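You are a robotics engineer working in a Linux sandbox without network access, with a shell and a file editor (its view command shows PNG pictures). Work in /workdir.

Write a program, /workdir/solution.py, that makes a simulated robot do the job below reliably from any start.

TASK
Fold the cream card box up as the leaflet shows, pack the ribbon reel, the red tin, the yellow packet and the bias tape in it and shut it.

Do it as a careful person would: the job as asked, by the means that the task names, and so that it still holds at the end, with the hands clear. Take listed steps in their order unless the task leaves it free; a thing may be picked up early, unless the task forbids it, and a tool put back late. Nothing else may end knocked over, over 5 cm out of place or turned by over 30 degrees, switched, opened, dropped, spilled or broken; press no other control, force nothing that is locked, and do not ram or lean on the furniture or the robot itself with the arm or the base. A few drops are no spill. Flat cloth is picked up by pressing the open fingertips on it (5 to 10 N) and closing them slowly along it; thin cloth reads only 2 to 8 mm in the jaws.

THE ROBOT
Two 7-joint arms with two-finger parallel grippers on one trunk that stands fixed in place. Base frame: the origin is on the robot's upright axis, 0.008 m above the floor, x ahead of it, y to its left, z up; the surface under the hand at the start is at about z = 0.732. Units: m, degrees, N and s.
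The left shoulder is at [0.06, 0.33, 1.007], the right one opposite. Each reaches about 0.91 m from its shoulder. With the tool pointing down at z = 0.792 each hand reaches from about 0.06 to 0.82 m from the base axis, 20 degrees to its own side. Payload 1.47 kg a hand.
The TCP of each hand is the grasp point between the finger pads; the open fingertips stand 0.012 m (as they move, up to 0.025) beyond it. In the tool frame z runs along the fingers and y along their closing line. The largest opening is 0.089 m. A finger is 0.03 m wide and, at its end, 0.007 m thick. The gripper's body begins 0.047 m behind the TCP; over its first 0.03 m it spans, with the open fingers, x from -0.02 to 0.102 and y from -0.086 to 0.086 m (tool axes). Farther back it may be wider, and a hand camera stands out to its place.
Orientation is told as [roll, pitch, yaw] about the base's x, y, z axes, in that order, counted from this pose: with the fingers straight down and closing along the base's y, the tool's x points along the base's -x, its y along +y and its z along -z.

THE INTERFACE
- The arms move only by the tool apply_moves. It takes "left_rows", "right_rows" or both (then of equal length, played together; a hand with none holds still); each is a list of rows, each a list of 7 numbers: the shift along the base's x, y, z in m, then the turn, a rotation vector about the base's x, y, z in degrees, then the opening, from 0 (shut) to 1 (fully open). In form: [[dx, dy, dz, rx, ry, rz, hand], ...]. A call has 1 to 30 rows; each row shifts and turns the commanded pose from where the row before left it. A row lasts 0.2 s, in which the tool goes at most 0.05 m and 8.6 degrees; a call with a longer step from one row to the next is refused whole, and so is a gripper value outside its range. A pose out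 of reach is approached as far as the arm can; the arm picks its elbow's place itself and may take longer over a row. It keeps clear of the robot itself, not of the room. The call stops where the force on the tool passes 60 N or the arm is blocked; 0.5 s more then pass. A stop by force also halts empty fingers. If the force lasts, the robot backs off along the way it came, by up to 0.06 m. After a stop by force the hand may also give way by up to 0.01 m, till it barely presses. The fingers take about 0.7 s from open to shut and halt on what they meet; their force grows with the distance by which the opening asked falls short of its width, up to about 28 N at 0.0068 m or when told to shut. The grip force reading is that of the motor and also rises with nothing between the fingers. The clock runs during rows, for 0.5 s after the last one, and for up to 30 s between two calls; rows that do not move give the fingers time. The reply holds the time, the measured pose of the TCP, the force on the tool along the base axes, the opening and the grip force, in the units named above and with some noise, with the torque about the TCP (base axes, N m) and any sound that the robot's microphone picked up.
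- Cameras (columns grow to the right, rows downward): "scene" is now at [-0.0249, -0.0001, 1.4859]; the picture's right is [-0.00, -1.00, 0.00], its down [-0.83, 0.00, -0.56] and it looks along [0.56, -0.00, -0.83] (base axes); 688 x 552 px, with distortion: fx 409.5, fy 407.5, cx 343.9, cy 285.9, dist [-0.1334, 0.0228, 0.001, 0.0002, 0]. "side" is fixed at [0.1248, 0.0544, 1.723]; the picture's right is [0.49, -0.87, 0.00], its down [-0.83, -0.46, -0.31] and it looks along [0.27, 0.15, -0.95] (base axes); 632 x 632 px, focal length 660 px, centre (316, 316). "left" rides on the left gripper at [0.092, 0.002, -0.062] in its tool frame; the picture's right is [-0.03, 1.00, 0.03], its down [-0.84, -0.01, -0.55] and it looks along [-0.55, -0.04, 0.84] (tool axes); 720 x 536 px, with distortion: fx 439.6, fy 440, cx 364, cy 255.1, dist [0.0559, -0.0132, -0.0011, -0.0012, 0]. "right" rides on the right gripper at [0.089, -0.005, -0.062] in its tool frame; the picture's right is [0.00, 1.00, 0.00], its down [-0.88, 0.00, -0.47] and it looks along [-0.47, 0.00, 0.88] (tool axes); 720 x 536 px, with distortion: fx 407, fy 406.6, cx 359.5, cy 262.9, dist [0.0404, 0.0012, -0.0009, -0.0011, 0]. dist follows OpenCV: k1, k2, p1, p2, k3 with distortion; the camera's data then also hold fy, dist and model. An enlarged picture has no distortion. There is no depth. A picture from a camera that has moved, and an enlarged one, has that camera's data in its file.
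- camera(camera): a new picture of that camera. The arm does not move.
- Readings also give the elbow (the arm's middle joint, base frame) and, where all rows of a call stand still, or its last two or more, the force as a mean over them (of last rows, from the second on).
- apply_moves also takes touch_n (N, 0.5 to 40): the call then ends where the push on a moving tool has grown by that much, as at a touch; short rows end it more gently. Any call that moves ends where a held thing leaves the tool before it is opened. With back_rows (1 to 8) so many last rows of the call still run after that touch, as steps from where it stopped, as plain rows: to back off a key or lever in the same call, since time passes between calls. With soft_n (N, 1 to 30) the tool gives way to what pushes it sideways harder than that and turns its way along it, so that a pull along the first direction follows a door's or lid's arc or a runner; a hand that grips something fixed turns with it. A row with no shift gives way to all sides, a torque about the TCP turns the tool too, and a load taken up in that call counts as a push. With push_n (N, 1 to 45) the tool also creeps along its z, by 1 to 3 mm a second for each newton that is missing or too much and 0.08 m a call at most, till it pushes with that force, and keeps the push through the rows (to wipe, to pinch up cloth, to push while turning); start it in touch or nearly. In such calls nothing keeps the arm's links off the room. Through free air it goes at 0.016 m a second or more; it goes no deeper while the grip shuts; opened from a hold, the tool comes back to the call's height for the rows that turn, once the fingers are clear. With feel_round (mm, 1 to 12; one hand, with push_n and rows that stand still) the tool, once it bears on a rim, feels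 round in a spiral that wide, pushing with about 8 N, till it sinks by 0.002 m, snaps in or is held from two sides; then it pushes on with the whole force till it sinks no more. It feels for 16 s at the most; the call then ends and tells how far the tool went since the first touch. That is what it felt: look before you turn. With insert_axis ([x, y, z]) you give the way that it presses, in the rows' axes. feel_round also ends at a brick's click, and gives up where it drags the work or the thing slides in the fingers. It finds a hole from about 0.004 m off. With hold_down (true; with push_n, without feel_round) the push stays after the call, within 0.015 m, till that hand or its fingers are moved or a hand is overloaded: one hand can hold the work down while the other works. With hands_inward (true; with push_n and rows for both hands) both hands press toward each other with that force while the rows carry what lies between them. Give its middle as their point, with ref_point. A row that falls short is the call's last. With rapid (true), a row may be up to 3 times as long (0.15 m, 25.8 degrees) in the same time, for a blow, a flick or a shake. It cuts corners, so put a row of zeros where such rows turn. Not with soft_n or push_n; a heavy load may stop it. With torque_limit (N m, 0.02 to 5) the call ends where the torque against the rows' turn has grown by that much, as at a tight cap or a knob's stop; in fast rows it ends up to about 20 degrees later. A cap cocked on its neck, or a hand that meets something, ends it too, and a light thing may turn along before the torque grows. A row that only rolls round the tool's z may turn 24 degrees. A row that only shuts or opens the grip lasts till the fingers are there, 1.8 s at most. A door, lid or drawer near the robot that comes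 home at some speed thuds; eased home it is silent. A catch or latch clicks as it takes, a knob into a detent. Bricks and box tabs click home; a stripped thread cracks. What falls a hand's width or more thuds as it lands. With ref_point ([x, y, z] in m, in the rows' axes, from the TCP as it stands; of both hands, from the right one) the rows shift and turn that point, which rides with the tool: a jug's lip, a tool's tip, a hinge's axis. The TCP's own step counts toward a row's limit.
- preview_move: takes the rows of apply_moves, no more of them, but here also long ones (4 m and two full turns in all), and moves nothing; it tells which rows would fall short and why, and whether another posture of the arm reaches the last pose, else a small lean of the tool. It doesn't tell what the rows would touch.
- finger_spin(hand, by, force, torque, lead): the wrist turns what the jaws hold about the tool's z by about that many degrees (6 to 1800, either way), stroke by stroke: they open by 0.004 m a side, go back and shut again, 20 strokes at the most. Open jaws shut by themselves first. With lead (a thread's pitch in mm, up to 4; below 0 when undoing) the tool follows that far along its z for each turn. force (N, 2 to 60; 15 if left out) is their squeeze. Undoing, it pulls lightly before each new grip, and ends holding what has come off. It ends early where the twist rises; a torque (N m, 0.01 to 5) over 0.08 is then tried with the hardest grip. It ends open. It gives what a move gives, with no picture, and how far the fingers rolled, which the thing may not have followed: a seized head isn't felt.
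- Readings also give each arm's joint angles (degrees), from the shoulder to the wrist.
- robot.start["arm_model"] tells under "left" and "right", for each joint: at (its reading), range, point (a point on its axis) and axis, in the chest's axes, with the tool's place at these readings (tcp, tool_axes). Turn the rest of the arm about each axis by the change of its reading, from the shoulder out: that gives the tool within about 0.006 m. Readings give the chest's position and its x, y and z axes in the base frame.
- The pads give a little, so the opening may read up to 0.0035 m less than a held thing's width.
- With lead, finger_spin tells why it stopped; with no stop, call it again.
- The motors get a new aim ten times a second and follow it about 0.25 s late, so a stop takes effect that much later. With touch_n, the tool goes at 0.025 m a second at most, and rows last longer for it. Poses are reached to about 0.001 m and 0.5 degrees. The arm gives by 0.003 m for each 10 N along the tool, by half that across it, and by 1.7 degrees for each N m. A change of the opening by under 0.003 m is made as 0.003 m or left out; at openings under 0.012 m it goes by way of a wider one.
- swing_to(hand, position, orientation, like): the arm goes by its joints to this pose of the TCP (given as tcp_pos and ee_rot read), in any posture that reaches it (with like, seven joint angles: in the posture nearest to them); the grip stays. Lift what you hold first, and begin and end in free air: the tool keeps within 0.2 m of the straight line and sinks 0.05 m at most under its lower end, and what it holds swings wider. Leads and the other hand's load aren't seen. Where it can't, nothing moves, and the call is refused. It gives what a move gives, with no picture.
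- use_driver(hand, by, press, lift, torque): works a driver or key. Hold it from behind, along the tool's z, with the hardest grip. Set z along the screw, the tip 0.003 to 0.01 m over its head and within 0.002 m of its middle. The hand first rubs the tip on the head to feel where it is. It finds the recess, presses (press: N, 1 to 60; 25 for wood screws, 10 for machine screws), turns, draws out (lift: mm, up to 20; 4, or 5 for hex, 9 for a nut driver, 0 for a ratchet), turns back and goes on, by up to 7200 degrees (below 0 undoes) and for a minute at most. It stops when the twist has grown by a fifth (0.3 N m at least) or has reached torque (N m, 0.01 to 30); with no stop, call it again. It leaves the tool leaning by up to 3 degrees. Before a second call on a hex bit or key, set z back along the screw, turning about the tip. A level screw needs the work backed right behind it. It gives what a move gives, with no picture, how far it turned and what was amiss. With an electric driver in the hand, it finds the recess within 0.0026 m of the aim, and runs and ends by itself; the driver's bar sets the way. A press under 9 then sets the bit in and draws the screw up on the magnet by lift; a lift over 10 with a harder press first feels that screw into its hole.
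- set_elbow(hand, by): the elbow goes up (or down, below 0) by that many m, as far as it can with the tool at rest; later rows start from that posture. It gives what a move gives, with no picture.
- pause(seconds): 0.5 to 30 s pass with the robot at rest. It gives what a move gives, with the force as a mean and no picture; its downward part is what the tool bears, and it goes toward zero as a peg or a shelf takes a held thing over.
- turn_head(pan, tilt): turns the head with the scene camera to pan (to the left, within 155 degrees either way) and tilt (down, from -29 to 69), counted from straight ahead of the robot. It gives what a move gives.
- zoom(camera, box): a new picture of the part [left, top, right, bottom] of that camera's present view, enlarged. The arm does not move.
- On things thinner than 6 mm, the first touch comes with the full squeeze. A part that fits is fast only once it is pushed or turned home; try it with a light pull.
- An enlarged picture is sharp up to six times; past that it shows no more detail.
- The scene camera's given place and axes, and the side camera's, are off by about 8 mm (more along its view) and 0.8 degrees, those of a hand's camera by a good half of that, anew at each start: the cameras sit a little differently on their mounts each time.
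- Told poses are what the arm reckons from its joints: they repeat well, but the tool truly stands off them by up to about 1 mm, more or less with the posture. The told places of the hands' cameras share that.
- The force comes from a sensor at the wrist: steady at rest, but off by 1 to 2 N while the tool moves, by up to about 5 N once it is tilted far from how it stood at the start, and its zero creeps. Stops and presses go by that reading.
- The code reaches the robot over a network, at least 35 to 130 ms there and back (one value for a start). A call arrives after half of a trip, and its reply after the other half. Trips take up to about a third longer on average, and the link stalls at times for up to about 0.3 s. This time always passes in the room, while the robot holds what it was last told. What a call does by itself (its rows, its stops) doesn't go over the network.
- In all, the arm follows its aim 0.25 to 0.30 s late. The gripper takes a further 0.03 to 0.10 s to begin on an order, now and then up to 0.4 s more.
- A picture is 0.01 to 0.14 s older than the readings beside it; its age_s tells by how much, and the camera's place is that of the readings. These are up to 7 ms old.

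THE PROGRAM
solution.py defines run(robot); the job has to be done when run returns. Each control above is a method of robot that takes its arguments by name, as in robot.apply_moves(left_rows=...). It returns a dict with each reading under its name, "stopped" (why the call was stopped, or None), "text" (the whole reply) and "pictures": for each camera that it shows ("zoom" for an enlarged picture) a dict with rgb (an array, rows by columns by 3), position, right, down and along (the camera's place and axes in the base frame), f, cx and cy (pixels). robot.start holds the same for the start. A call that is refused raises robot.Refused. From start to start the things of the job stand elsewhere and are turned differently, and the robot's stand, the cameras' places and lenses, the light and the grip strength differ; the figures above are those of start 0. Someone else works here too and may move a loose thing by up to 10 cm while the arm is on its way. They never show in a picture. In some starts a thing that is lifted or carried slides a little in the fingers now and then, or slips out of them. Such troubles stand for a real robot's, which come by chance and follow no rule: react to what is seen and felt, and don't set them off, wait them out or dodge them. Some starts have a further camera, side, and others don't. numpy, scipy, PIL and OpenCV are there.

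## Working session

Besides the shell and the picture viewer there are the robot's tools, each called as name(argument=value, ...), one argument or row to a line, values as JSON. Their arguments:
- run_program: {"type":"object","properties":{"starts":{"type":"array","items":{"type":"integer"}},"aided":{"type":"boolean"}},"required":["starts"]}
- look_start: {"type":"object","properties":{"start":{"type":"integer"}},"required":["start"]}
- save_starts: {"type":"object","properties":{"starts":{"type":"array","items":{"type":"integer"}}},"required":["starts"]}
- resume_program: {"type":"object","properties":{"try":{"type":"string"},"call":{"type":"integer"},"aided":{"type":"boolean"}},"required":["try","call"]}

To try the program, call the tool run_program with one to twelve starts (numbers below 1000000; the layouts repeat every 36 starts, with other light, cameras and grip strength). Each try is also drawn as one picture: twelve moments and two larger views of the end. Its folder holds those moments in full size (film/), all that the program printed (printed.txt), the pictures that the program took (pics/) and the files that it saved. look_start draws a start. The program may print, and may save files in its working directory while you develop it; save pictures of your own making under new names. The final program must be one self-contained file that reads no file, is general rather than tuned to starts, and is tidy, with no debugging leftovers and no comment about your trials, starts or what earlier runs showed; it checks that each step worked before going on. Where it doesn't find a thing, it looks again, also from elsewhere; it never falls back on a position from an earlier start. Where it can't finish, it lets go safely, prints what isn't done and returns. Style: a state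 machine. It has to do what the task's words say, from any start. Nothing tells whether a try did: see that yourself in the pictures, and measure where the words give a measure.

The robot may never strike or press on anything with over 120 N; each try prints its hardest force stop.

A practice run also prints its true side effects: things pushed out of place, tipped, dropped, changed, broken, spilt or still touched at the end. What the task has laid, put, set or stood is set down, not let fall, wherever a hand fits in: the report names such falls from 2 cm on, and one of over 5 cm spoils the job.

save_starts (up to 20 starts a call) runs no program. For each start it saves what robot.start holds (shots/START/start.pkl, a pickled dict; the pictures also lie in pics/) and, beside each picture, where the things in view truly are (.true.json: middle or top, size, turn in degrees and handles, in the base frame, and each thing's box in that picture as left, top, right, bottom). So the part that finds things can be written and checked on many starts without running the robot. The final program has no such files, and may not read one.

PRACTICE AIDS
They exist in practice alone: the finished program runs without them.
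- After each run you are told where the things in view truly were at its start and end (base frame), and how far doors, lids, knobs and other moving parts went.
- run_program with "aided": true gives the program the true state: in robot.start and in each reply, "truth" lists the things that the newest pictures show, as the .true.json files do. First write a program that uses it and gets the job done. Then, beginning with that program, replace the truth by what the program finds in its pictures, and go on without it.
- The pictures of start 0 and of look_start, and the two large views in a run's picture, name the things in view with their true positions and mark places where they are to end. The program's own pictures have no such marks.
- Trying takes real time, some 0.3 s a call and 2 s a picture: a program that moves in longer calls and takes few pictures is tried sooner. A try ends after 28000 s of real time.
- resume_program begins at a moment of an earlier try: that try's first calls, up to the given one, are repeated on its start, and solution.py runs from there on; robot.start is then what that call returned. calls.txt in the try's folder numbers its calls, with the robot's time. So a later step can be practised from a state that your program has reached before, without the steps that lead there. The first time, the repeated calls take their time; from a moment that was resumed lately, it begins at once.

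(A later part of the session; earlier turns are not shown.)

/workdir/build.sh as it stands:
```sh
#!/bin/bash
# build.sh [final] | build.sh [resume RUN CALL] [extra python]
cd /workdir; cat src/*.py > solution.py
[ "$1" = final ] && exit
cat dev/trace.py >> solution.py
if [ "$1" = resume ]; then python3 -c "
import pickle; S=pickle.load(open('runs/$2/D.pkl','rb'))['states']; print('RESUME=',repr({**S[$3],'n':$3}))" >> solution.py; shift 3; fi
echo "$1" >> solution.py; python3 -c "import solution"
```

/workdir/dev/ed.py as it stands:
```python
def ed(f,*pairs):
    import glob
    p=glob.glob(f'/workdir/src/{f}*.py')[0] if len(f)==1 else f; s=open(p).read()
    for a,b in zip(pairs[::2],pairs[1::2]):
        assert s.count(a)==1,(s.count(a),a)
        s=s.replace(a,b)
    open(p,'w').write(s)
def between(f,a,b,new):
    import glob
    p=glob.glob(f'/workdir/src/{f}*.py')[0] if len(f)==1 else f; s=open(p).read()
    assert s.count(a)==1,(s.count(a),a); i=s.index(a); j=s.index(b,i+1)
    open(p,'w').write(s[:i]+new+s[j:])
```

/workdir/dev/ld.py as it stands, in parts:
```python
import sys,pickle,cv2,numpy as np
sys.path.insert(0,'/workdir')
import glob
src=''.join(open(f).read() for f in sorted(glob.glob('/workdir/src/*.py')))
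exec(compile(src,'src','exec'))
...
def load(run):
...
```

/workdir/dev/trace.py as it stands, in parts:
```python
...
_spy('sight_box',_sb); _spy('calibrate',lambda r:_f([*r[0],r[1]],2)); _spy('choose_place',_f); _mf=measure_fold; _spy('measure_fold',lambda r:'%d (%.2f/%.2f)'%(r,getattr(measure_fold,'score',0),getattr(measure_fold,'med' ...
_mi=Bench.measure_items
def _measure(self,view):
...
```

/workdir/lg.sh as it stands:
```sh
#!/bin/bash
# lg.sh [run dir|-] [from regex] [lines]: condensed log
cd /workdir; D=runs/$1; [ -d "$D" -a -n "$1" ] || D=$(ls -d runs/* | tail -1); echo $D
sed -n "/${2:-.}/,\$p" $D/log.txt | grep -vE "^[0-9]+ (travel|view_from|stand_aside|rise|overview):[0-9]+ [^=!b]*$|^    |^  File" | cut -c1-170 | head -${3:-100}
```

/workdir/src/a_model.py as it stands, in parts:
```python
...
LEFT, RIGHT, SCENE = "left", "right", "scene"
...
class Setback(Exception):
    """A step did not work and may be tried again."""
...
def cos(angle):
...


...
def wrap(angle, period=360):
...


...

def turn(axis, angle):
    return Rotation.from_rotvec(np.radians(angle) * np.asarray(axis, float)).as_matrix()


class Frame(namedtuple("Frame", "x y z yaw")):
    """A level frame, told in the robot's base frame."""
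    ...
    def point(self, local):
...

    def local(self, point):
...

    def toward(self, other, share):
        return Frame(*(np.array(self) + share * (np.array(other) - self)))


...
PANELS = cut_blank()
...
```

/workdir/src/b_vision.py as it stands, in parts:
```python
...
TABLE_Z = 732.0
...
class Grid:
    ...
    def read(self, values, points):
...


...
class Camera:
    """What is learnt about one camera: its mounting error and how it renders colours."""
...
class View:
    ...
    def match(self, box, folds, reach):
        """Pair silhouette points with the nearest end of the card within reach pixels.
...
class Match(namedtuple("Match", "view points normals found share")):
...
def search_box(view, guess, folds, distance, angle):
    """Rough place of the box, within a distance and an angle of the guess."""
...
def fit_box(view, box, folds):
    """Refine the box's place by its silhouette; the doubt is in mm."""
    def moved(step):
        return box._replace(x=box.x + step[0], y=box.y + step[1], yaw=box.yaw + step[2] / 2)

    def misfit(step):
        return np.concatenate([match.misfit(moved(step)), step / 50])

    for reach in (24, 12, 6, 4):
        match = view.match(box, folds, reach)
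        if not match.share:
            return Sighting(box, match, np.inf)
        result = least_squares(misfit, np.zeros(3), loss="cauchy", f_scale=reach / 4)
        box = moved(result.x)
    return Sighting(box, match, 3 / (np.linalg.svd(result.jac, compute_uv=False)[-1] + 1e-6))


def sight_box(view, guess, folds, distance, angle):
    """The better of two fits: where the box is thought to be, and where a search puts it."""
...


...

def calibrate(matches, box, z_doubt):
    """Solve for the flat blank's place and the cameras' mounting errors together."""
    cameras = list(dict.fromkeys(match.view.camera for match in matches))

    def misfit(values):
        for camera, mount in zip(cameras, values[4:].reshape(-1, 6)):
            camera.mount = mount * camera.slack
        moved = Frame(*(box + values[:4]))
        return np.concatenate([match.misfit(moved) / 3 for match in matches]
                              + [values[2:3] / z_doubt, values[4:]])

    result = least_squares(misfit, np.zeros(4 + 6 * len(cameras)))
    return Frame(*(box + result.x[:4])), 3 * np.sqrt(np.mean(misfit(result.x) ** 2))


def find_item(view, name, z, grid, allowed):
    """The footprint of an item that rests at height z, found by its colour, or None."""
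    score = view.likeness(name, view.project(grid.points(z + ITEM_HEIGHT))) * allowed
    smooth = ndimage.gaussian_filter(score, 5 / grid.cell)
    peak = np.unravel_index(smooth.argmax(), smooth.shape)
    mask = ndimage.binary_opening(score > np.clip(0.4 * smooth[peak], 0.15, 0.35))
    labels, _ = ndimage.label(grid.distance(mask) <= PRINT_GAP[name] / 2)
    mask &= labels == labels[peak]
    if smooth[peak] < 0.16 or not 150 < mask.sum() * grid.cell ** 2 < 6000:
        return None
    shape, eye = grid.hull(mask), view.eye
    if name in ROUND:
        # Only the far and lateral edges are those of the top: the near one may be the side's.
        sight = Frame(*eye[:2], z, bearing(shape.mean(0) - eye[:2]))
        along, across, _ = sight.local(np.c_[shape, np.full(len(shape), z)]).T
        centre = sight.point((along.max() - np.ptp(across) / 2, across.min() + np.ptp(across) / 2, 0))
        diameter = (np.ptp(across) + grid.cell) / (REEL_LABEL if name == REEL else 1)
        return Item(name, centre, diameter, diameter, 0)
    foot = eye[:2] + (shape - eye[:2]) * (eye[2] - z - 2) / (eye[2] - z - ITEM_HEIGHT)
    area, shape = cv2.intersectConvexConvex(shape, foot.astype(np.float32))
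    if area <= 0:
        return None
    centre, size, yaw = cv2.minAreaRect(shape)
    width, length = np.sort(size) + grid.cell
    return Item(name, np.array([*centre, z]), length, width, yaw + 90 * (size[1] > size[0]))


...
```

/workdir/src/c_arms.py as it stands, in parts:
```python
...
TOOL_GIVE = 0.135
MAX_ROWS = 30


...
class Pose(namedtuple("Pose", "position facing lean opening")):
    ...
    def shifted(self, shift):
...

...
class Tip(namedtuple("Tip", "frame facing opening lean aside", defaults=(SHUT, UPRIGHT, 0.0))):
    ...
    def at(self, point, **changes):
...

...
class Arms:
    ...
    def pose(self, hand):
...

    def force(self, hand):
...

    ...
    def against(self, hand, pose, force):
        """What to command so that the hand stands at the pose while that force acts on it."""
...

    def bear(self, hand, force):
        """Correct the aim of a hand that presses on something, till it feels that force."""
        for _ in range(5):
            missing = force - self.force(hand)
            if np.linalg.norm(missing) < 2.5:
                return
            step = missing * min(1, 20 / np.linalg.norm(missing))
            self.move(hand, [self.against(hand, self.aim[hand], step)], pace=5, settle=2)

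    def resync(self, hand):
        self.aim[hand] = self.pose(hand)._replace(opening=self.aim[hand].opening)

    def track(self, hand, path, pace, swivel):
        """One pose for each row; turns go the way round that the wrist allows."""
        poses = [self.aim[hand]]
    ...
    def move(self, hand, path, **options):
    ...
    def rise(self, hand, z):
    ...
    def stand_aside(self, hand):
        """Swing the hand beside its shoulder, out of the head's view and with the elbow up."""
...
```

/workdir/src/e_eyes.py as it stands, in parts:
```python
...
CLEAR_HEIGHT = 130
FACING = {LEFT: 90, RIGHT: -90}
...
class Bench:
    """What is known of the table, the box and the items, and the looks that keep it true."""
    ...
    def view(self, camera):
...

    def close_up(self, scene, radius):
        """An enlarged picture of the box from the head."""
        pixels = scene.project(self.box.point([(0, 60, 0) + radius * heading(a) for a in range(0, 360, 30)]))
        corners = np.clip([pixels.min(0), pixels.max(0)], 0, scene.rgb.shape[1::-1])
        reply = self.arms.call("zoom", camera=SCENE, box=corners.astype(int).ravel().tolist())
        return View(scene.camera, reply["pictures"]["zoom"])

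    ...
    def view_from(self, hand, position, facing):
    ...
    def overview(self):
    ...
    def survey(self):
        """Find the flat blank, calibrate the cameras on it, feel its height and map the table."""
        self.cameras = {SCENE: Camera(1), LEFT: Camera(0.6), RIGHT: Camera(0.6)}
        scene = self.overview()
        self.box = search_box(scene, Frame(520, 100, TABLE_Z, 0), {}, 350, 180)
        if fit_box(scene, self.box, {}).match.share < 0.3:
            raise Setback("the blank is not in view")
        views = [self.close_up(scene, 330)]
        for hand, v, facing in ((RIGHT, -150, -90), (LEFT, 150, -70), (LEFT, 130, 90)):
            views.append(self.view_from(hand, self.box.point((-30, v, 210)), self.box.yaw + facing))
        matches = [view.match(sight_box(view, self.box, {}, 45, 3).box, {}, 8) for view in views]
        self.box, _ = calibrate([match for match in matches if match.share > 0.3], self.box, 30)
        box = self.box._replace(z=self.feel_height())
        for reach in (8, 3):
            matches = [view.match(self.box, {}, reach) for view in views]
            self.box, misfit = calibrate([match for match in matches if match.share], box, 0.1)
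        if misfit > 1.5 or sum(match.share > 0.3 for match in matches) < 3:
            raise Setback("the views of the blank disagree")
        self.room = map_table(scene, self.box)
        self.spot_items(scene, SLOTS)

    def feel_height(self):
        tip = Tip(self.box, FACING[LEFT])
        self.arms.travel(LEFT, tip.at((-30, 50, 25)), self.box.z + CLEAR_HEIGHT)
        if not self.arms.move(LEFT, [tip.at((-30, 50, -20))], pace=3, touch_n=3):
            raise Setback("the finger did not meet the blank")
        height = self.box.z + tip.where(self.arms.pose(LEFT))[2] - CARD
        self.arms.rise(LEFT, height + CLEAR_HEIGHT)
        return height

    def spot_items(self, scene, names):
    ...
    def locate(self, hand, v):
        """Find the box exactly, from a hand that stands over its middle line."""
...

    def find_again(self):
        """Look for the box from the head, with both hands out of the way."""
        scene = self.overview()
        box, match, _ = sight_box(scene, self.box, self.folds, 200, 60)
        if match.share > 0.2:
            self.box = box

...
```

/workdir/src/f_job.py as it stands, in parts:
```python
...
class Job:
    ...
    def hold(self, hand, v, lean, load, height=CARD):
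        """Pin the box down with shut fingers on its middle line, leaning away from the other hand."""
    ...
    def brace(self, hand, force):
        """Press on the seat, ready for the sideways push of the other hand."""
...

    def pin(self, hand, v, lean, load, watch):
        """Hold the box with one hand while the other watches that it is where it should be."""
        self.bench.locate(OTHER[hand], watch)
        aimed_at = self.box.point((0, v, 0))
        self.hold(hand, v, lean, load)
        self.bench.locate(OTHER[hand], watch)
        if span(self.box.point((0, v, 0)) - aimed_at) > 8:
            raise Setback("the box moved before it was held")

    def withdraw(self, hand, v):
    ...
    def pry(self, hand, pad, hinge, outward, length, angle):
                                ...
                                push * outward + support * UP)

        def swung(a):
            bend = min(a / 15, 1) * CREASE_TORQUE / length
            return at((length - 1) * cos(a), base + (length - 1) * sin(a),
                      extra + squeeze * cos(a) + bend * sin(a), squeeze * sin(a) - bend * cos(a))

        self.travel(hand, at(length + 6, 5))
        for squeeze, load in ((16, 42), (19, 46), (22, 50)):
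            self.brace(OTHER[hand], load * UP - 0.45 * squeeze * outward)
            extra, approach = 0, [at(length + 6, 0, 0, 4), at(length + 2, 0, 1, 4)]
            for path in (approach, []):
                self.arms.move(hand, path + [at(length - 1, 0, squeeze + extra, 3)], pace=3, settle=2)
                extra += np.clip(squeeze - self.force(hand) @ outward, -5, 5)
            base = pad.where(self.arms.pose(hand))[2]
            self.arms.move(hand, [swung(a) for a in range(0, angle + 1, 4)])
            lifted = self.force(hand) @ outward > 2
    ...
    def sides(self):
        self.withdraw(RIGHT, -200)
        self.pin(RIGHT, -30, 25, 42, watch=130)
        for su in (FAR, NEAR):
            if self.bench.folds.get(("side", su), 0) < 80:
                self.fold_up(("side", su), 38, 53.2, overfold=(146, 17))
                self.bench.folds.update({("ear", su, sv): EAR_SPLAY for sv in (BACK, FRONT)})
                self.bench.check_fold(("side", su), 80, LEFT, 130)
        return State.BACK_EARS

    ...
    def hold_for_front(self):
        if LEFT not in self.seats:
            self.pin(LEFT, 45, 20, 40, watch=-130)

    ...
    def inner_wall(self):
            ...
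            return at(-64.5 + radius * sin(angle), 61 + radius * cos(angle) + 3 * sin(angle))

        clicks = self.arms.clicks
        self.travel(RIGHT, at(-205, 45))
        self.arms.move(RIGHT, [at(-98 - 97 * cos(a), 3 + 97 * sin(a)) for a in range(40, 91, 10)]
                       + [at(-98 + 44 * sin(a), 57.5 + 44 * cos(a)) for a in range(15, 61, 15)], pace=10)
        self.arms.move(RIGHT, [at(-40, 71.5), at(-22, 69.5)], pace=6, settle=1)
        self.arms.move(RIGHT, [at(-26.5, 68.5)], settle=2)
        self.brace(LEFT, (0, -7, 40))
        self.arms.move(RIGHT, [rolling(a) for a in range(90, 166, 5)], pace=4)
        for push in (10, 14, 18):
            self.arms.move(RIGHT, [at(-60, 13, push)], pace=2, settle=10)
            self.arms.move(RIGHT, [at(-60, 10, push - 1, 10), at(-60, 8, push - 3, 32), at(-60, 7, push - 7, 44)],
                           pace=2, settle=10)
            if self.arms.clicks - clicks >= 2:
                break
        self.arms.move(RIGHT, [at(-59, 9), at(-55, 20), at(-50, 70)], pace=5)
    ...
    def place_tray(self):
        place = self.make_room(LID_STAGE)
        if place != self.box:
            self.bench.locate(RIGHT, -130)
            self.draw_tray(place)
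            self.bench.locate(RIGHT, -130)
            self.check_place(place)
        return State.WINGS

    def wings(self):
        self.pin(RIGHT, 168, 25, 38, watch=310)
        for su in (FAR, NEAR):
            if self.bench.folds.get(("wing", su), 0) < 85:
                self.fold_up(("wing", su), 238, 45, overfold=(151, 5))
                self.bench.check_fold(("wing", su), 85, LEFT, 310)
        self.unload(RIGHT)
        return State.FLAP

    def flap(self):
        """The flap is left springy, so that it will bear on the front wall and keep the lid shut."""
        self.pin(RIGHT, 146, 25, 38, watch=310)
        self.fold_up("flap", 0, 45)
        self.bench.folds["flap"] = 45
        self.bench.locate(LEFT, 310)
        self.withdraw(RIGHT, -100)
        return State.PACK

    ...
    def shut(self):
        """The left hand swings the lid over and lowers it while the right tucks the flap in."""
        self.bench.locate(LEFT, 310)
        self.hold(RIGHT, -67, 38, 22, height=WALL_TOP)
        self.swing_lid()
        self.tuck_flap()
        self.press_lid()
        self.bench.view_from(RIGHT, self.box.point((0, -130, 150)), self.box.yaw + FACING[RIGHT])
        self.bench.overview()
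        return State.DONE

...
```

```bash
cd /workdir && for s in 10 27 14; do for r in 059 063; do D=runs/${r}_start$s; echo $D; grep -E "calibrate|sight_box|feel_height" $D/log.txt | head -9; done; done
```

```text
runs/059_start10
  # sight_box 557.8,151.9,732.0,19.5 n194 share 0.57 doubt 0.6 err(-17.4,-10.8,-1.5)
  # sight_box 559.5,138.3,732.0,17.6 n129 share 0.39 doubt 0.5 err(-14.5,2.2,0.4)
  # sight_box 531.2,154.2,732.0,15.1 n93 share 0.48 doubt 1.6 err(8.6,-21.1,2.9)
  # sight_box 548.4,98.3,732.0,18.2 n134 share 0.47 doubt 1.4 err(8.6,36.8,-0.2)
  # calibrate 547.52,131.08,742.42,18.18,1.82
14 feel_height:813  l(-30.2,50.0,6.5) w0.0 F(-0.2,-0.2,0.8) box(0.1,5.1,-0.2,0.0) !touch
  # calibrate 546.41,134.64,745.94,18.43,0.73
  # calibrate 546.24,135.41,745.94,18.48,0.36
  # sight_box 546.2,136.3,745.9,18.5 n254 share 0.97 doubt 0.4 err(-0.3,-0.3,-0.5)
runs/063_start10
  # sight_box 557.8,152.0,732.0,19.5 n192 share 0.56 doubt 0.6 err(-17.4,-10.8,-1.5)
  # sight_box 559.7,138.5,732.0,17.6 n130 share 0.39 doubt 0.5 err(-14.8,2.1,0.4)
  # sight_box 531.4,154.2,732.0,15.1 n96 share 0.49 doubt 1.6 err(8.3,-21.1,2.9)
  # sight_box 548.0,98.5,732.0,18.2 n134 share 0.48 doubt 1.4 err(8.8,36.6,-0.2)
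  # calibrate 548.88,127.65,742.15,18.06,1.98
13 feel_height:832  l(-29.9,49.8,6.6) w0.0 F(0.0,-0.3,0.5) box(-0.2,8.8,-0.1,0.0) !touch
  # calibrate 548.63,128.66,745.74,18.22,1.29
  # calibrate 547.60,131.59,745.74,18.33,0.58
  # sight_box 547.9,142.7,745.7,19.1 n188 share 0.72 doubt 0.6 err(-4.0,-5.7,-1.1)
runs/059_start27
  # sight_box 551.2,145.9,732.0,-78.8 n169 share 0.50 doubt 1.2 err(1.9,-26.1,-0.2)
  # sight_box 557.1,151.2,732.0,-79.1 n156 share 0.46 doubt 1.8 err(6.1,-32.9,0.1)
  # sight_box 537.4,148.7,732.0,-79.0 n96 share 0.60 doubt 1.2 err(7.3,-13.0,0.0)
  # sight_box 519.8,143.0,732.0,-79.0 n92 share 0.36 doubt 1.1 err(5.1,5.3,0.0)
  # calibrate 526.23,139.94,744.85,-78.98,0.87
17 feel_height:813  l(-30.1,50.9,4.1) w0.0 F(0.3,-0.3,0.6) !touch
  # calibrate 525.78,139.10,745.94,-78.93,0.30
  # calibrate 525.78,139.09,745.94,-78.93,0.26
  # sight_box 526.3,138.9,745.9,-78.9 n206 share 0.85 doubt 0.4 err(-0.1,-0.3,-0.1)
runs/063_start27
  # sight_box 532.8,152.0,732.0,-78.8 n154 share 0.46 doubt 0.6 err(11.4,-9.2,-0.2)
  # sight_box 558.4,151.5,732.0,-79.0 n157 share 0.47 doubt 1.7 err(6.1,-34.2,-0.0)
  # sight_box 537.2,148.6,732.0,-79.0 n96 share 0.60 doubt 1.2 err(7.3,-12.8,0.0)
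  # sight_box 501.0,138.8,732.0,-78.8 n158 share 0.60 doubt 1.6 err(4.6,24.6,-0.2)
  # calibrate 521.52,141.09,734.21,-79.28,1.53
17 feel_height:832  l(-29.9,49.4,14.6) w0.0 F(0.1,-0.4,0.3) box(3.9,3.8,0.3,0.0) !touch
  # calibrate 522.33,140.05,745.84,-79.05,1.34
  # calibrate 522.62,139.63,745.84,-78.98,0.66
  # sight_box 532.1,135.3,745.8,-78.7 n131 share 0.54 doubt 0.9 err(-3.9,-5.4,-0.3)
runs/059_start14
  # sight_box 380.7,35.6,732.0,-3.8 n287 share 0.84 doubt 0.8 err(-2.0,4.3,-0.2)
  # sight_box 368.6,49.5,732.0,-4.1 n103 share 0.43 doubt 0.5 err(11.1,-8.7,0.1)
  # sight_box 375.6,54.2,732.0,-3.5 n116 share 0.57 doubt 0.8 err(4.3,-13.9,-0.5)
  # sight_box 371.4,19.0,732.0,-3.7 n126 share 0.45 doubt 2.0 err(6.2,21.5,-0.3)
  # calibrate 377.14,36.40,738.99,-3.92,1.66
14 feel_height:813  l(-30.3,49.4,8.0) w0.0 F(0.1,-0.6,1.0) box(2.6,3.8,-0.1,0.0) !touch
  # calibrate 378.47,39.19,743.94,-3.91,0.86
  # calibrate 379.58,40.00,743.94,-3.92,0.51
  # sight_box 380.3,40.9,743.9,-4.0 n265 share 1.00 doubt 0.4 err(-1.2,-0.9,-0.0)
runs/063_start14
  # sight_box 380.7,35.6,732.0,-3.8 n289 share 0.85 doubt 0.8 err(-2.0,4.3,-0.2)
  # sight_box 386.7,48.7,732.0,-5.3 n108 share 0.45 doubt 0.8 err(-6.9,-9.4,1.3)
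  # sight_box 375.4,54.1,732.0,-3.5 n116 share 0.57 doubt 0.8 err(4.4,-13.8,-0.5)
  # sight_box 371.5,16.8,732.0,-3.6 n134 share 0.48 doubt 1.6 err(6.1,23.6,-0.4)
  # calibrate 376.72,34.49,736.13,-3.96,1.77
13 feel_height:832  l(-29.0,50.8,10.9) w0.0 F(0.2,0.0,0.7) box(2.9,5.7,-0.0,0.0) !touch
  # calibrate 377.58,36.05,744.04,-3.88,1.16
  # calibrate 377.59,37.24,744.04,-3.93,0.75
  # sight_box 386.7,35.4,744.0,-3.7 n140 share 0.52 doubt 1.0 err(-7.0,4.2,-0.3)
```

```bash
cd /workdir && cat > dev/tcal.py <<'E'
exec(open('/workdir/dev/ld.py').read())
from multiprocessing import Pool
def one(d):
    run=d.split('/')[-2]; V,S=load(run)
    V=[v for v in V if 'survey' in v['where']]
    if len(V)<5: return ''
    for v in V: v['view'].camera.mount=np.zeros(6)
    for v in V[2:5]: v['view'].camera.slack=Camera(0.6).slack
    z=S['box'][2]; t=V[0]['truth']['cream card box']
    E=lambda b:np.r_[b.local(1000*np.array(t['centre']))[:2],wrap(t['yaw']-b.yaw,180)]
    box=search_box(V[0]['view'],Frame(520,100,TABLE_Z,0),{},350,180)._replace(z=z)
    views=[v['view'] for v in V[1:5]]
    matches=[sight_box(view,box,{},45,3).match for view in views]
    o=run+' '+' '.join('%.2f'%m.share for m in matches)
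    for reach in (6,3,3):
        box,mis=calibrate([m for m in matches if m.share>.3],box,0.1); o+=' | %.2f %s'%(mis,E(box))
        matches=[view.match(box,{},reach) for view in views]
    return o+' '+' '.join('%.2f'%m.share for m in matches)
for o in Pool(8).map(one,sorted(sum([glob.glob(f'/workdir/runs/{p}/D.pkl') for p in sys.argv[1:]],[]))): print(o)
E
python3 dev/tcal.py '058*' '063*'; ./lg.sh 063_start33 '== sides' 200 | tail -32; ./lg.sh 063_start15 '== wings' 200 | tail -22
```

```text
058_start14 0.51 0.60 0.71 0.58 | 1.03 [-0.5  2.2  0. ] | 1.25 [-0.9  0.6 -0.2] | 0.65 [-0.9 -0.3 -0.2] 0.89 0.97 1.00 0.91
058_start16 0.71 0.89 0.97 0.71 | 0.29 [0.4 0.1 0.5] | 0.27 [0.4 0.1 0.5] | 0.27 [0.4 0.1 0.5] 0.87 0.88 0.97 0.71
058_start22 1.00 0.81 1.00 0.92 | 0.33 [-0.4  0.5 -0.6] | 0.33 [-0.4  0.5 -0.6] | 0.32 [-0.4  0.5 -0.6] 0.99 0.92 1.00 0.92
058_start27 0.96 0.93 1.00 0.90 | 0.38 [ 0.1  0.3 -0. ] | 0.44 [ 0.1  0.3 -0. ] | 0.30 [ 0.1  0.3 -0. ] 1.00 0.93 1.00 0.89
058_start3 1.00 0.49 1.00 1.00 | 0.55 [-1.3 -0.7  0.5] | 0.72 [-1.2 -0.6  0.5] | 0.44 [-1.  -0.6  0.6] 1.00 0.88 1.00 1.00
058_start33 0.82 0.75 0.72 0.64 | 0.36 [ 0.9 -0.1 -0. ] | 0.40 [ 0.7 -0.2 -0.1] | 0.37 [ 0.7 -0.2 -0.1] 0.97 0.97 0.71 0.61
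063_start10 1.00 0.97 0.99 0.85 | 0.39 [-0.8  1.  -0.5] | 0.39 [-0.8  1.  -0.5] | 0.39 [-0.8  1.  -0.5] 1.00 0.98 0.98 1.00
063_start14 0.51 0.59 0.69 0.58 | 1.06 [-0.3  2.   0.1] | 1.26 [-0.8  0.3 -0.1] | 0.64 [-0.8 -0.3 -0.1] 0.89 0.97 1.00 0.92
063_start15 0.80 1.00 1.00 0.99 | 0.31 [-0.2  0.5  0. ] | 0.28 [-0.2  0.5  0. ] | 0.28 [-0.2  0.5  0. ] 1.00 1.00 1.00 1.00
063_start16 0.71 0.85 0.97 0.71 | 0.32 [ 0.7 -0.   0.5] | 0.28 [ 0.6 -0.   0.5] | 0.28 [ 0.6 -0.   0.5] 0.87 0.86 0.96 0.71
063_start27 0.96 0.93 1.00 0.90 | 0.35 [ 0.1  0.3 -0. ] | 0.44 [ 0.   0.3 -0.1] | 0.30 [ 0.1  0.3 -0. ] 1.00 0.92 1.00 0.90
063_start3 1.00 0.49 0.99 1.00 | 0.52 [-1.3 -1.   0.5] | 0.77 [-1.3 -1.   0.4] | 0.40 [-1.  -0.9  0.6] 1.00 0.87 1.00 1.00
063_start33 0.82 0.74 0.68 0.64 | 0.36 [ 0.7 -0.4 -0.1] | 0.40 [ 0.4 -0.4 -0.1] | 0.37 [ 0.5 -0.5 -0.1] 0.97 0.98 0.68 0.62
063_start7 0.86 0.41 0.83 0.76 | 0.47 [ 0.7 -0.   0.3] | 0.78 [0.4 0.  0.2] | 0.44 [0.8 0.  0.4] 0.98 0.80 0.84 0.75
runs/063_start33
== sides call 74 t 134.7
75 travel:649  r(0.0,-199.5,130.3) w0.0 F(0.2,-0.2,-0.1) box(1.0,0.7,-0.4,0.0)
  # sight_box 548.8,110.6,732.2,-9.6 n139 share 0.53 doubt 0.5 err(1.1,0.6,-0.4)
80 hold:1004  r(-0.9,-30.3,9.2) w0.0 F(-3.5,-1.9,23.2)
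81 bear:567  r(-0.9,-30.4,9.3) w0.0 F(-1.2,-0.9,41.4)
  # sight_box 549.0,111.1,732.2,-9.7 n138 share 0.52 doubt 0.5 err(1.0,0.1,-0.3)
86 bear:567  r(-0.9,-30.9,9.3) w0.0 F(-5.9,0.5,41.5)
87 pry:1052  l(94.3,38.0,1.6) w88.8 F(0.1,0.3,0.3) box(0.0,-0.1,0.7,0.0) !!stopped in row 10 (right hand): the force on the tool passed its limit at 60 N (the readings ar
88 take_stop:622 pause l(94.4,38.0,1.5) w88.8 F(0.1,0.1,0.2) r(-1.1,-31.0,9.8) w0.0 F(-1.0,-0.7,3.8)
Setback in folding up the sides: the move was stopped: stopped in row 10 (right hand): the force on the tool passed its limit at 60 N (the readings are from after the sto
Traceback (most recent call last):
RuntimeError: no retry
END Sr=0 Sl=0 EFr=0 EFl=0 EBr=0 EBl=1 F=0 T=0 I=0 B=0 L=0 Wr=0 Wl=0
171 travel:649  r(0.5,167.1,108.2) w0.0 F(0.2,-0.3,-0.5) box(0.9,0.7,0.1,0.0)
173 hold:1004  r(0.1,167.1,9.2) w0.0 F(-3.2,-1.9,19.3) box(1.9,0.5,0.1,0.0)
174 bear:567  r(-0.0,167.1,9.1) w0.0 F(-3.4,-1.0,38.1)
175 bear:567  r(-0.0,167.1,9.2) w0.0 F(-0.5,-0.3,38.2)
  # sight_box 523.5,-9.4,730.1,9.8 n145 share 0.78 doubt 0.9 err(1.5,0.1,0.2)
180 bear:567  r(-0.7,166.6,9.2) w0.0 F(-5.6,-0.0,41.4)
181 pry:1052  l(81.7,238.1,2.0) w89.2 F(12.7,0.3,2.5)
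182 pry:1052  l(81.0,238.2,1.9) w89.2 F(14.2,1.0,3.7) box(2.5,-0.1,1.2,0.0)
183 pry:1055  l(64.9,239.4,33.2) w89.2 F(12.6,2.7,6.6) Wr=45 box(3.5,-0.2,1.2,0.0)
184 pry:1057  l(88.7,238.2,17.3) w88.9 F(-0.1,-0.3,-0.3) Wr=18
185 fold_up:1083  l(36.6,237.9,37.8) w88.9 F(2.7,-1.6,-1.0) Wr=88 box(3.7,0.7,2.2,0.0)
186 fold_up:1091  l(8.5,237.1,21.6) w89.7 F(0.2,-1.7,4.2) Wr=152
187 fold_up:1094 pause l(8.1,237.1,21.0) w89.2 F(-0.1,-1.5,3.8) r(-2.4,166.3,9.3) w0.0 F(-8.0,-1.1,42.3)
188 fold_up:1095  l(55.7,238.7,34.3) w88.9 F(-0.4,0.1,0.0) Wr=91
  # sight_box 526.4,-9.1,730.1,11.5 n137 share 0.72 doubt 1.0 err(0.9,1.0,0.5)
  # measure_fold 90 (2.33/0.05)
191 travel:649  l(-88.1,238.2,118.3) w88.9 F(-0.1,-0.2,0.0) box(0.9,1.0,0.5,0.0)
193 bear:567  r(-0.1,166.9,9.8) w0.0 F(3.0,-1.3,43.3) !!stopped in row 5 (right hand): the arm was blocked; the commanded pose is now the measured one
Setback in folding up the lid's wings: the move was stopped: stopped in row 5 (right hand): the arm was blocked; the commanded pose is now the measured one.
Traceback (most recent call last):
RuntimeError: no retry
END Sr=90 Sl=90 EFr=90 EFl=90 EBr=91 EBl=91 F=90 T=84 I=96 B=-0 L=0 Wr=91 Wl=0 Fl=0
```

```bash
cd /workdir
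python3 - <<'E'
exec(open('/workdir/dev/ed.py').read())
between('e','''        views = [self.close_up(scene, 330)]''','''        if misfit > 1.5''','''        views = [self.close_up(scene, 60, 330)]
        self.box = self.box._replace(z=self.feel_height())
        for hand, v, facing in ((RIGHT, -150, -90), (LEFT, 150, -70), (LEFT, 130, 90)):
            views.append(self.view_from(hand, self.box.point((-30, v, 210)), self.box.yaw + facing))
        matches = [sight_box(view, self.box, {}, 45, 3).match for view in views]
        for reach in (8, 5, 3, 3):
            self.box, misfit = calibrate([match for match in matches if match.share > 0.3], self.box)
            matches = [view.match(self.box, {}, reach) for view in views]
''')
ed('e','''    def close_up(self, scene, radius):''','''    def close_up(self, scene, v, radius):''','[(0, 60, 0) + radius','[(0, v, 0) + radius',
'"""Find the flat blank, calibrate the cameras on it, feel its height and map the table."""','"""Find the flat blank, feel its height, calibrate the cameras on it and map the table."""',
'tip.at((-30, 50, 25))','tip.at((-30, 50, 35))','tip.at((-30, 50, -20))','tip.at((-30, 50, -25))',
'''        self.arms.rise(LEFT, height + CLEAR_HEIGHT)
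''','''        self.arms.rise(LEFT, height + CLEAR_HEIGHT)
        self.arms.stand_aside(LEFT)
''',
'''    def find_again(self):''','''    def lid_gap(self):
        """How far the lid's front edge stands above the walls, by the silhouette of its far edge."""
        view = self.close_up(self.overview(), 0, 220)
        shut = dict.fromkeys(PANELS, 90) | {"floor": 0}
        box, match, _ = sight_box(view, self.box, shut, 20, 3)
        if match.share < 0.5:
            return np.inf
        angle = max(range(80, 93), key=lambda angle: view.match(box, shut | {"lid": angle}, 1).share)
        return 153 * cos(angle)

    def find_again(self):''')
between('b','def calibrate(','def find_item','''def calibrate(matches, box):
    """Solve for the flat blank's place and the cameras' mounting errors together."""
    cameras = list(dict.fromkeys(match.view.camera for match in matches))

    def misfit(values):
        for camera, mount in zip(cameras, values[3:].reshape(-1, 6)):
            camera.mount = mount * camera.slack
        return np.concatenate([match.misfit(box.nudged(values)) / 3 for match in matches]
                              + [values[:3] / 100, values[3:]])

    result = least_squares(misfit, np.zeros(3 + 6 * len(cameras)))
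    return box.nudged(result.x), 3 * np.sqrt(np.mean(misfit(result.x) ** 2))


''')
ed('b','''    def moved(step):
        return box._replace(x=box.x + step[0], y=box.y + step[1], yaw=box.yaw + step[2] / 2)

''','','match.misfit(moved(step))','match.misfit(box.nudged(step))','box = moved(result.x)','box = box.nudged(result.x)')
ed('a','''    def toward(self''','''    def nudged(self, step):
        """Moved by a step along x, along y and round, the last in mm at 115 mm from the origin."""
        return Frame(self.x + step[0], self.y + step[1], self.z, self.yaw + step[2] / 2)

    def toward(self''')
between('c','''        for _ in range(5):
            missing''','''    def resync''','''        for _ in range(5):
            missing = force - self.force(hand)
            if np.linalg.norm(missing) < 2.5:
                return
            goal = self.against(hand, self.aim[hand], at_most(missing, 20))
            offset = goal.position - self.pose(hand).position
            goal = goal.shifted(at_most(offset, MAX_OFFSET) - offset)
            if np.linalg.norm(goal.position - self.aim[hand].position) < 0.3:
                return
            self.move(hand, [goal], pace=5, settle=2)

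''')
ed('c','MAX_ROWS = 30\n','MAX_OFFSET = 35\nMAX_ROWS = 30\n')
ed('a','def turn(axis','''def at_most(vector, length):
    return vector * length / max(np.linalg.norm(vector), length)


def turn(axis''')
ed('f','((16, 42), (19, 46), (22, 50))','((14, 36), (17, 41), (20, 45))',
'''        self.pin(RIGHT, -30, 25, 42, watch=130)
        for su''','''        self.pin(RIGHT, -30, 25, watch=130)
        for su''','self.pin(RIGHT, -30, 25, 42, watch=130)','self.pin(RIGHT, -30, 25, watch=130)',
'45, 20, 40, watch','45, 20, watch','168, 25, 38, watch','168, 25, watch','146, 25, 38, watch','146, 25, watch',
'def pin(self, hand, v, lean, load, watch)','def pin(self, hand, v, lean, watch)','self.hold(hand, v, lean, load)','self.hold(hand, v, lean, 36)',
'self.brace(LEFT, (0, -7, 40))','self.brace(LEFT, (0, -7, 38))',
'''        self.bench.locate(LEFT, 310)
        self.withdraw(RIGHT, -100)''','''        self.withdraw(LEFT, 310)
        self.withdraw(RIGHT, -100)''',
'''        self.bench.locate(LEFT, 310)
        self.hold(RIGHT, -67''','''        self.bench.locate(RIGHT, -130)
        self.hold(RIGHT, -67''',
'''        self.bench.view_from(RIGHT, self.box.point((0, -130, 150)), self.box.yaw + FACING[RIGHT])
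        self.bench.overview()
''','''        if self.bench.lid_gap() > 6:
            raise Setback("the lid does not stay shut")
''')
ed('/workdir/dev/trace.py','_mi=Bench.measure_items','''_lg=Bench.lid_gap
def _lid(self):
    r=_lg(self); print('  # lid_gap %.1f'%r); return r
Bench.lid_gap=_lid
_mi=Bench.measure_items''')
E
python3 --version; ./build.sh; ./lg.sh 063_start7 '== inner_wall' 22;  ./lg.sh 059_start21 '== shut' 40
```

```text
Python 3.13.15
runs/063_start7
== inner_wall call 125 t 271.7
126 travel:649  r(32.4,-210.5,119.0) w88.7 F(-0.5,-0.8,-0.9) box(1.1,-0.3,0.7,0.0)
128 inner_wall:1200  r(32.6,-65.0,104.3) w89.2 F(-1.7,-4.1,1.7) F=90 T=18 I=46
129 inner_wall:1202  r(32.9,-25.9,95.4) w89.2 F(-0.7,-1.7,1.0) T=22 I=52
130 inner_wall:1203  r(32.2,-30.4,94.8) w89.2 F(-1.1,-0.4,2.4) F=86 I=56
131 bear:567  l(-2.7,44.1,7.7) w0.0 F(-0.7,-3.9,40.3)
132 bear:567  l(-2.7,44.2,7.7) w0.0 F(0.3,-8.0,39.3) I=58
133 inner_wall:1205  r(29.7,-41.9,46.1) w87.2 F(-4.7,16.2,8.0) EFr=89 EFl=89 F=84 T=14 I=117
134 inner_wall:1207  r(33.5,-61.4,39.3) w88.0 F(-3.8,17.9,7.2) F=91 T=36 I=131 box(1.1,-1.3,0.7,0.0)
135 inner_wall:1208  r(34.5,-62.1,32.6) w90.0 F(-1.0,9.5,37.5) T=71 I=104 box(1.1,-2.3,0.7,0.0)
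136 inner_wall:1207  r(34.3,-68.3,34.5) w88.7 F(-0.5,8.7,-5.3) T=65 I=115
137 inner_wall:1208  r(35.0,-67.7,30.8) w89.2 F(-2.2,4.3,35.2) T=86 I=95 !!heard: click, click
138 inner_wall:1212  r(33.8,-52.9,95.3) w88.7 F(-0.7,-1.1,-0.7) box(1.1,-1.3,0.7,0.0)
139 unload:1015  l(-1.2,44.9,8.3) w0.0 F(-1.0,-0.5,1.8) box(2.1,-0.3,0.7,0.0)
== place_tray call 141 t 324.7
  # choose_place 420,40,744,0
  # sight_box 410.7,48.4,744.4,0.3 n178 share 0.82 doubt 0.8 err(1.3,0.6,0.7)
147 draw_tray:1301  r(-1.2,-77.4,35.2) w9.5 F(-0.9,-0.2,-0.2) box(1.3,1.6,0.7,0.0)
148 draw_tray:1305  r(7.5,-86.1,34.6) w9.5 F(-0.7,0.0,-0.2) box(9.3,-6.4,0.7,0.0)
149 draw_tray:1307  r(-1.2,-77.7,35.6) w40.0 F(-0.8,-0.1,-0.1) T=83 box(0.0,1.0,1.0,0.0)
  # sight_box 419.5,41.5,744.4,0.3 n187 share 0.85 doubt 0.8 err(0.5,-0.5,0.7)
== wings call 152 t 343.6
runs/059_start21
== shut call 279 t 597.6
  # sight_box 510.7,-19.4,737.3,4.8 n166 share 0.70 doubt 1.8 err(0.3,0.3,0.2)
282 travel:630  r(-0.1,-67.1,110.1) w0.0 F(-0.7,0.2,0.1) box(0.3,0.3,0.2,0.0)
284 brace:989  r(-1.3,-67.1,64.7) w0.0 F(-3.5,0.2,21.7)
287 swing_lid:1396  l(-0.2,290.1,134.2) w88.8 F(0.4,1.7,-0.8) L=14 Fl=66 box(0.3,0.3,0.2,1.0)
288 swing_lid:1398  l(0.6,91.3,196.4) w88.8 F(1.0,0.5,1.5) Fl=70 box(0.3,0.3,0.2,0.0)
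289 swing_lid:1399  l(0.0,13.5,144.4) w89.2 F(1.2,1.7,1.1) L=38 Fl=47
290 swing_lid:1401  l(0.6,30.9,120.6) w89.2 F(0.7,1.5,1.0) B=90
291 swing_lid:1402  l(0.4,63.3,86.2) w88.8 F(0.9,1.8,0.2) L=50
292 unload:993  r(0.1,-67.3,65.1) w0.0 F(-0.9,-0.2,0.8) box(1.2,-0.8,0.2,0.0)
293 tuck_flap:1418  r(-0.1,-150.6,72.1) w0.0 F(-0.6,0.2,-0.2)
294 tuck_flap:1419  l(0.3,52.2,63.6) w88.8 F(0.3,0.2,1.2) L=67 box(-0.1,-4.7,0.2,0.0)
295 tuck_flap:1421  r(0.1,-135.1,67.8) w0.0 F(-0.2,-0.2,0.1)
296 tuck_flap:1422  r(-0.4,-79.7,56.4) w0.0 F(-0.5,-2.7,-0.5) EBr=89 EBl=89 B=85 L=71 Fl=102 box(0.2,-0.7,-0.8,0.0)
297 tuck_flap:1423  l(0.2,49.8,54.8) w89.2 F(0.4,2.4,1.8) B=87 L=85 Fl=92 box(-0.2,6.4,0.2,0.0)
298 tuck_flap:1424  r(-0.1,-165.1,70.4) w0.0 F(-0.3,0.3,-0.4) box(0.4,1.3,-0.8,0.0)
299 tuck_flap:1425  l(0.3,251.7,250.8) w88.8 F(0.2,0.5,-0.8) box(0.3,0.3,-0.8,0.0)
302 press_lid:1431  r(0.3,-51.0,54.8) w0.0 F(-0.1,-0.0,0.8) L=93 Fl=87
303 press_lid:1432  r(0.8,-51.1,130.5) w0.0 F(-0.4,0.2,0.0)
The box is folded, packed and shut.
END Sr=89 Sl=89 EFr=90 EFl=90 EBr=89 EBl=89 F=90 T=83 I=96 B=87 L=93 Wr=90 Wl=89 Fl=87
```

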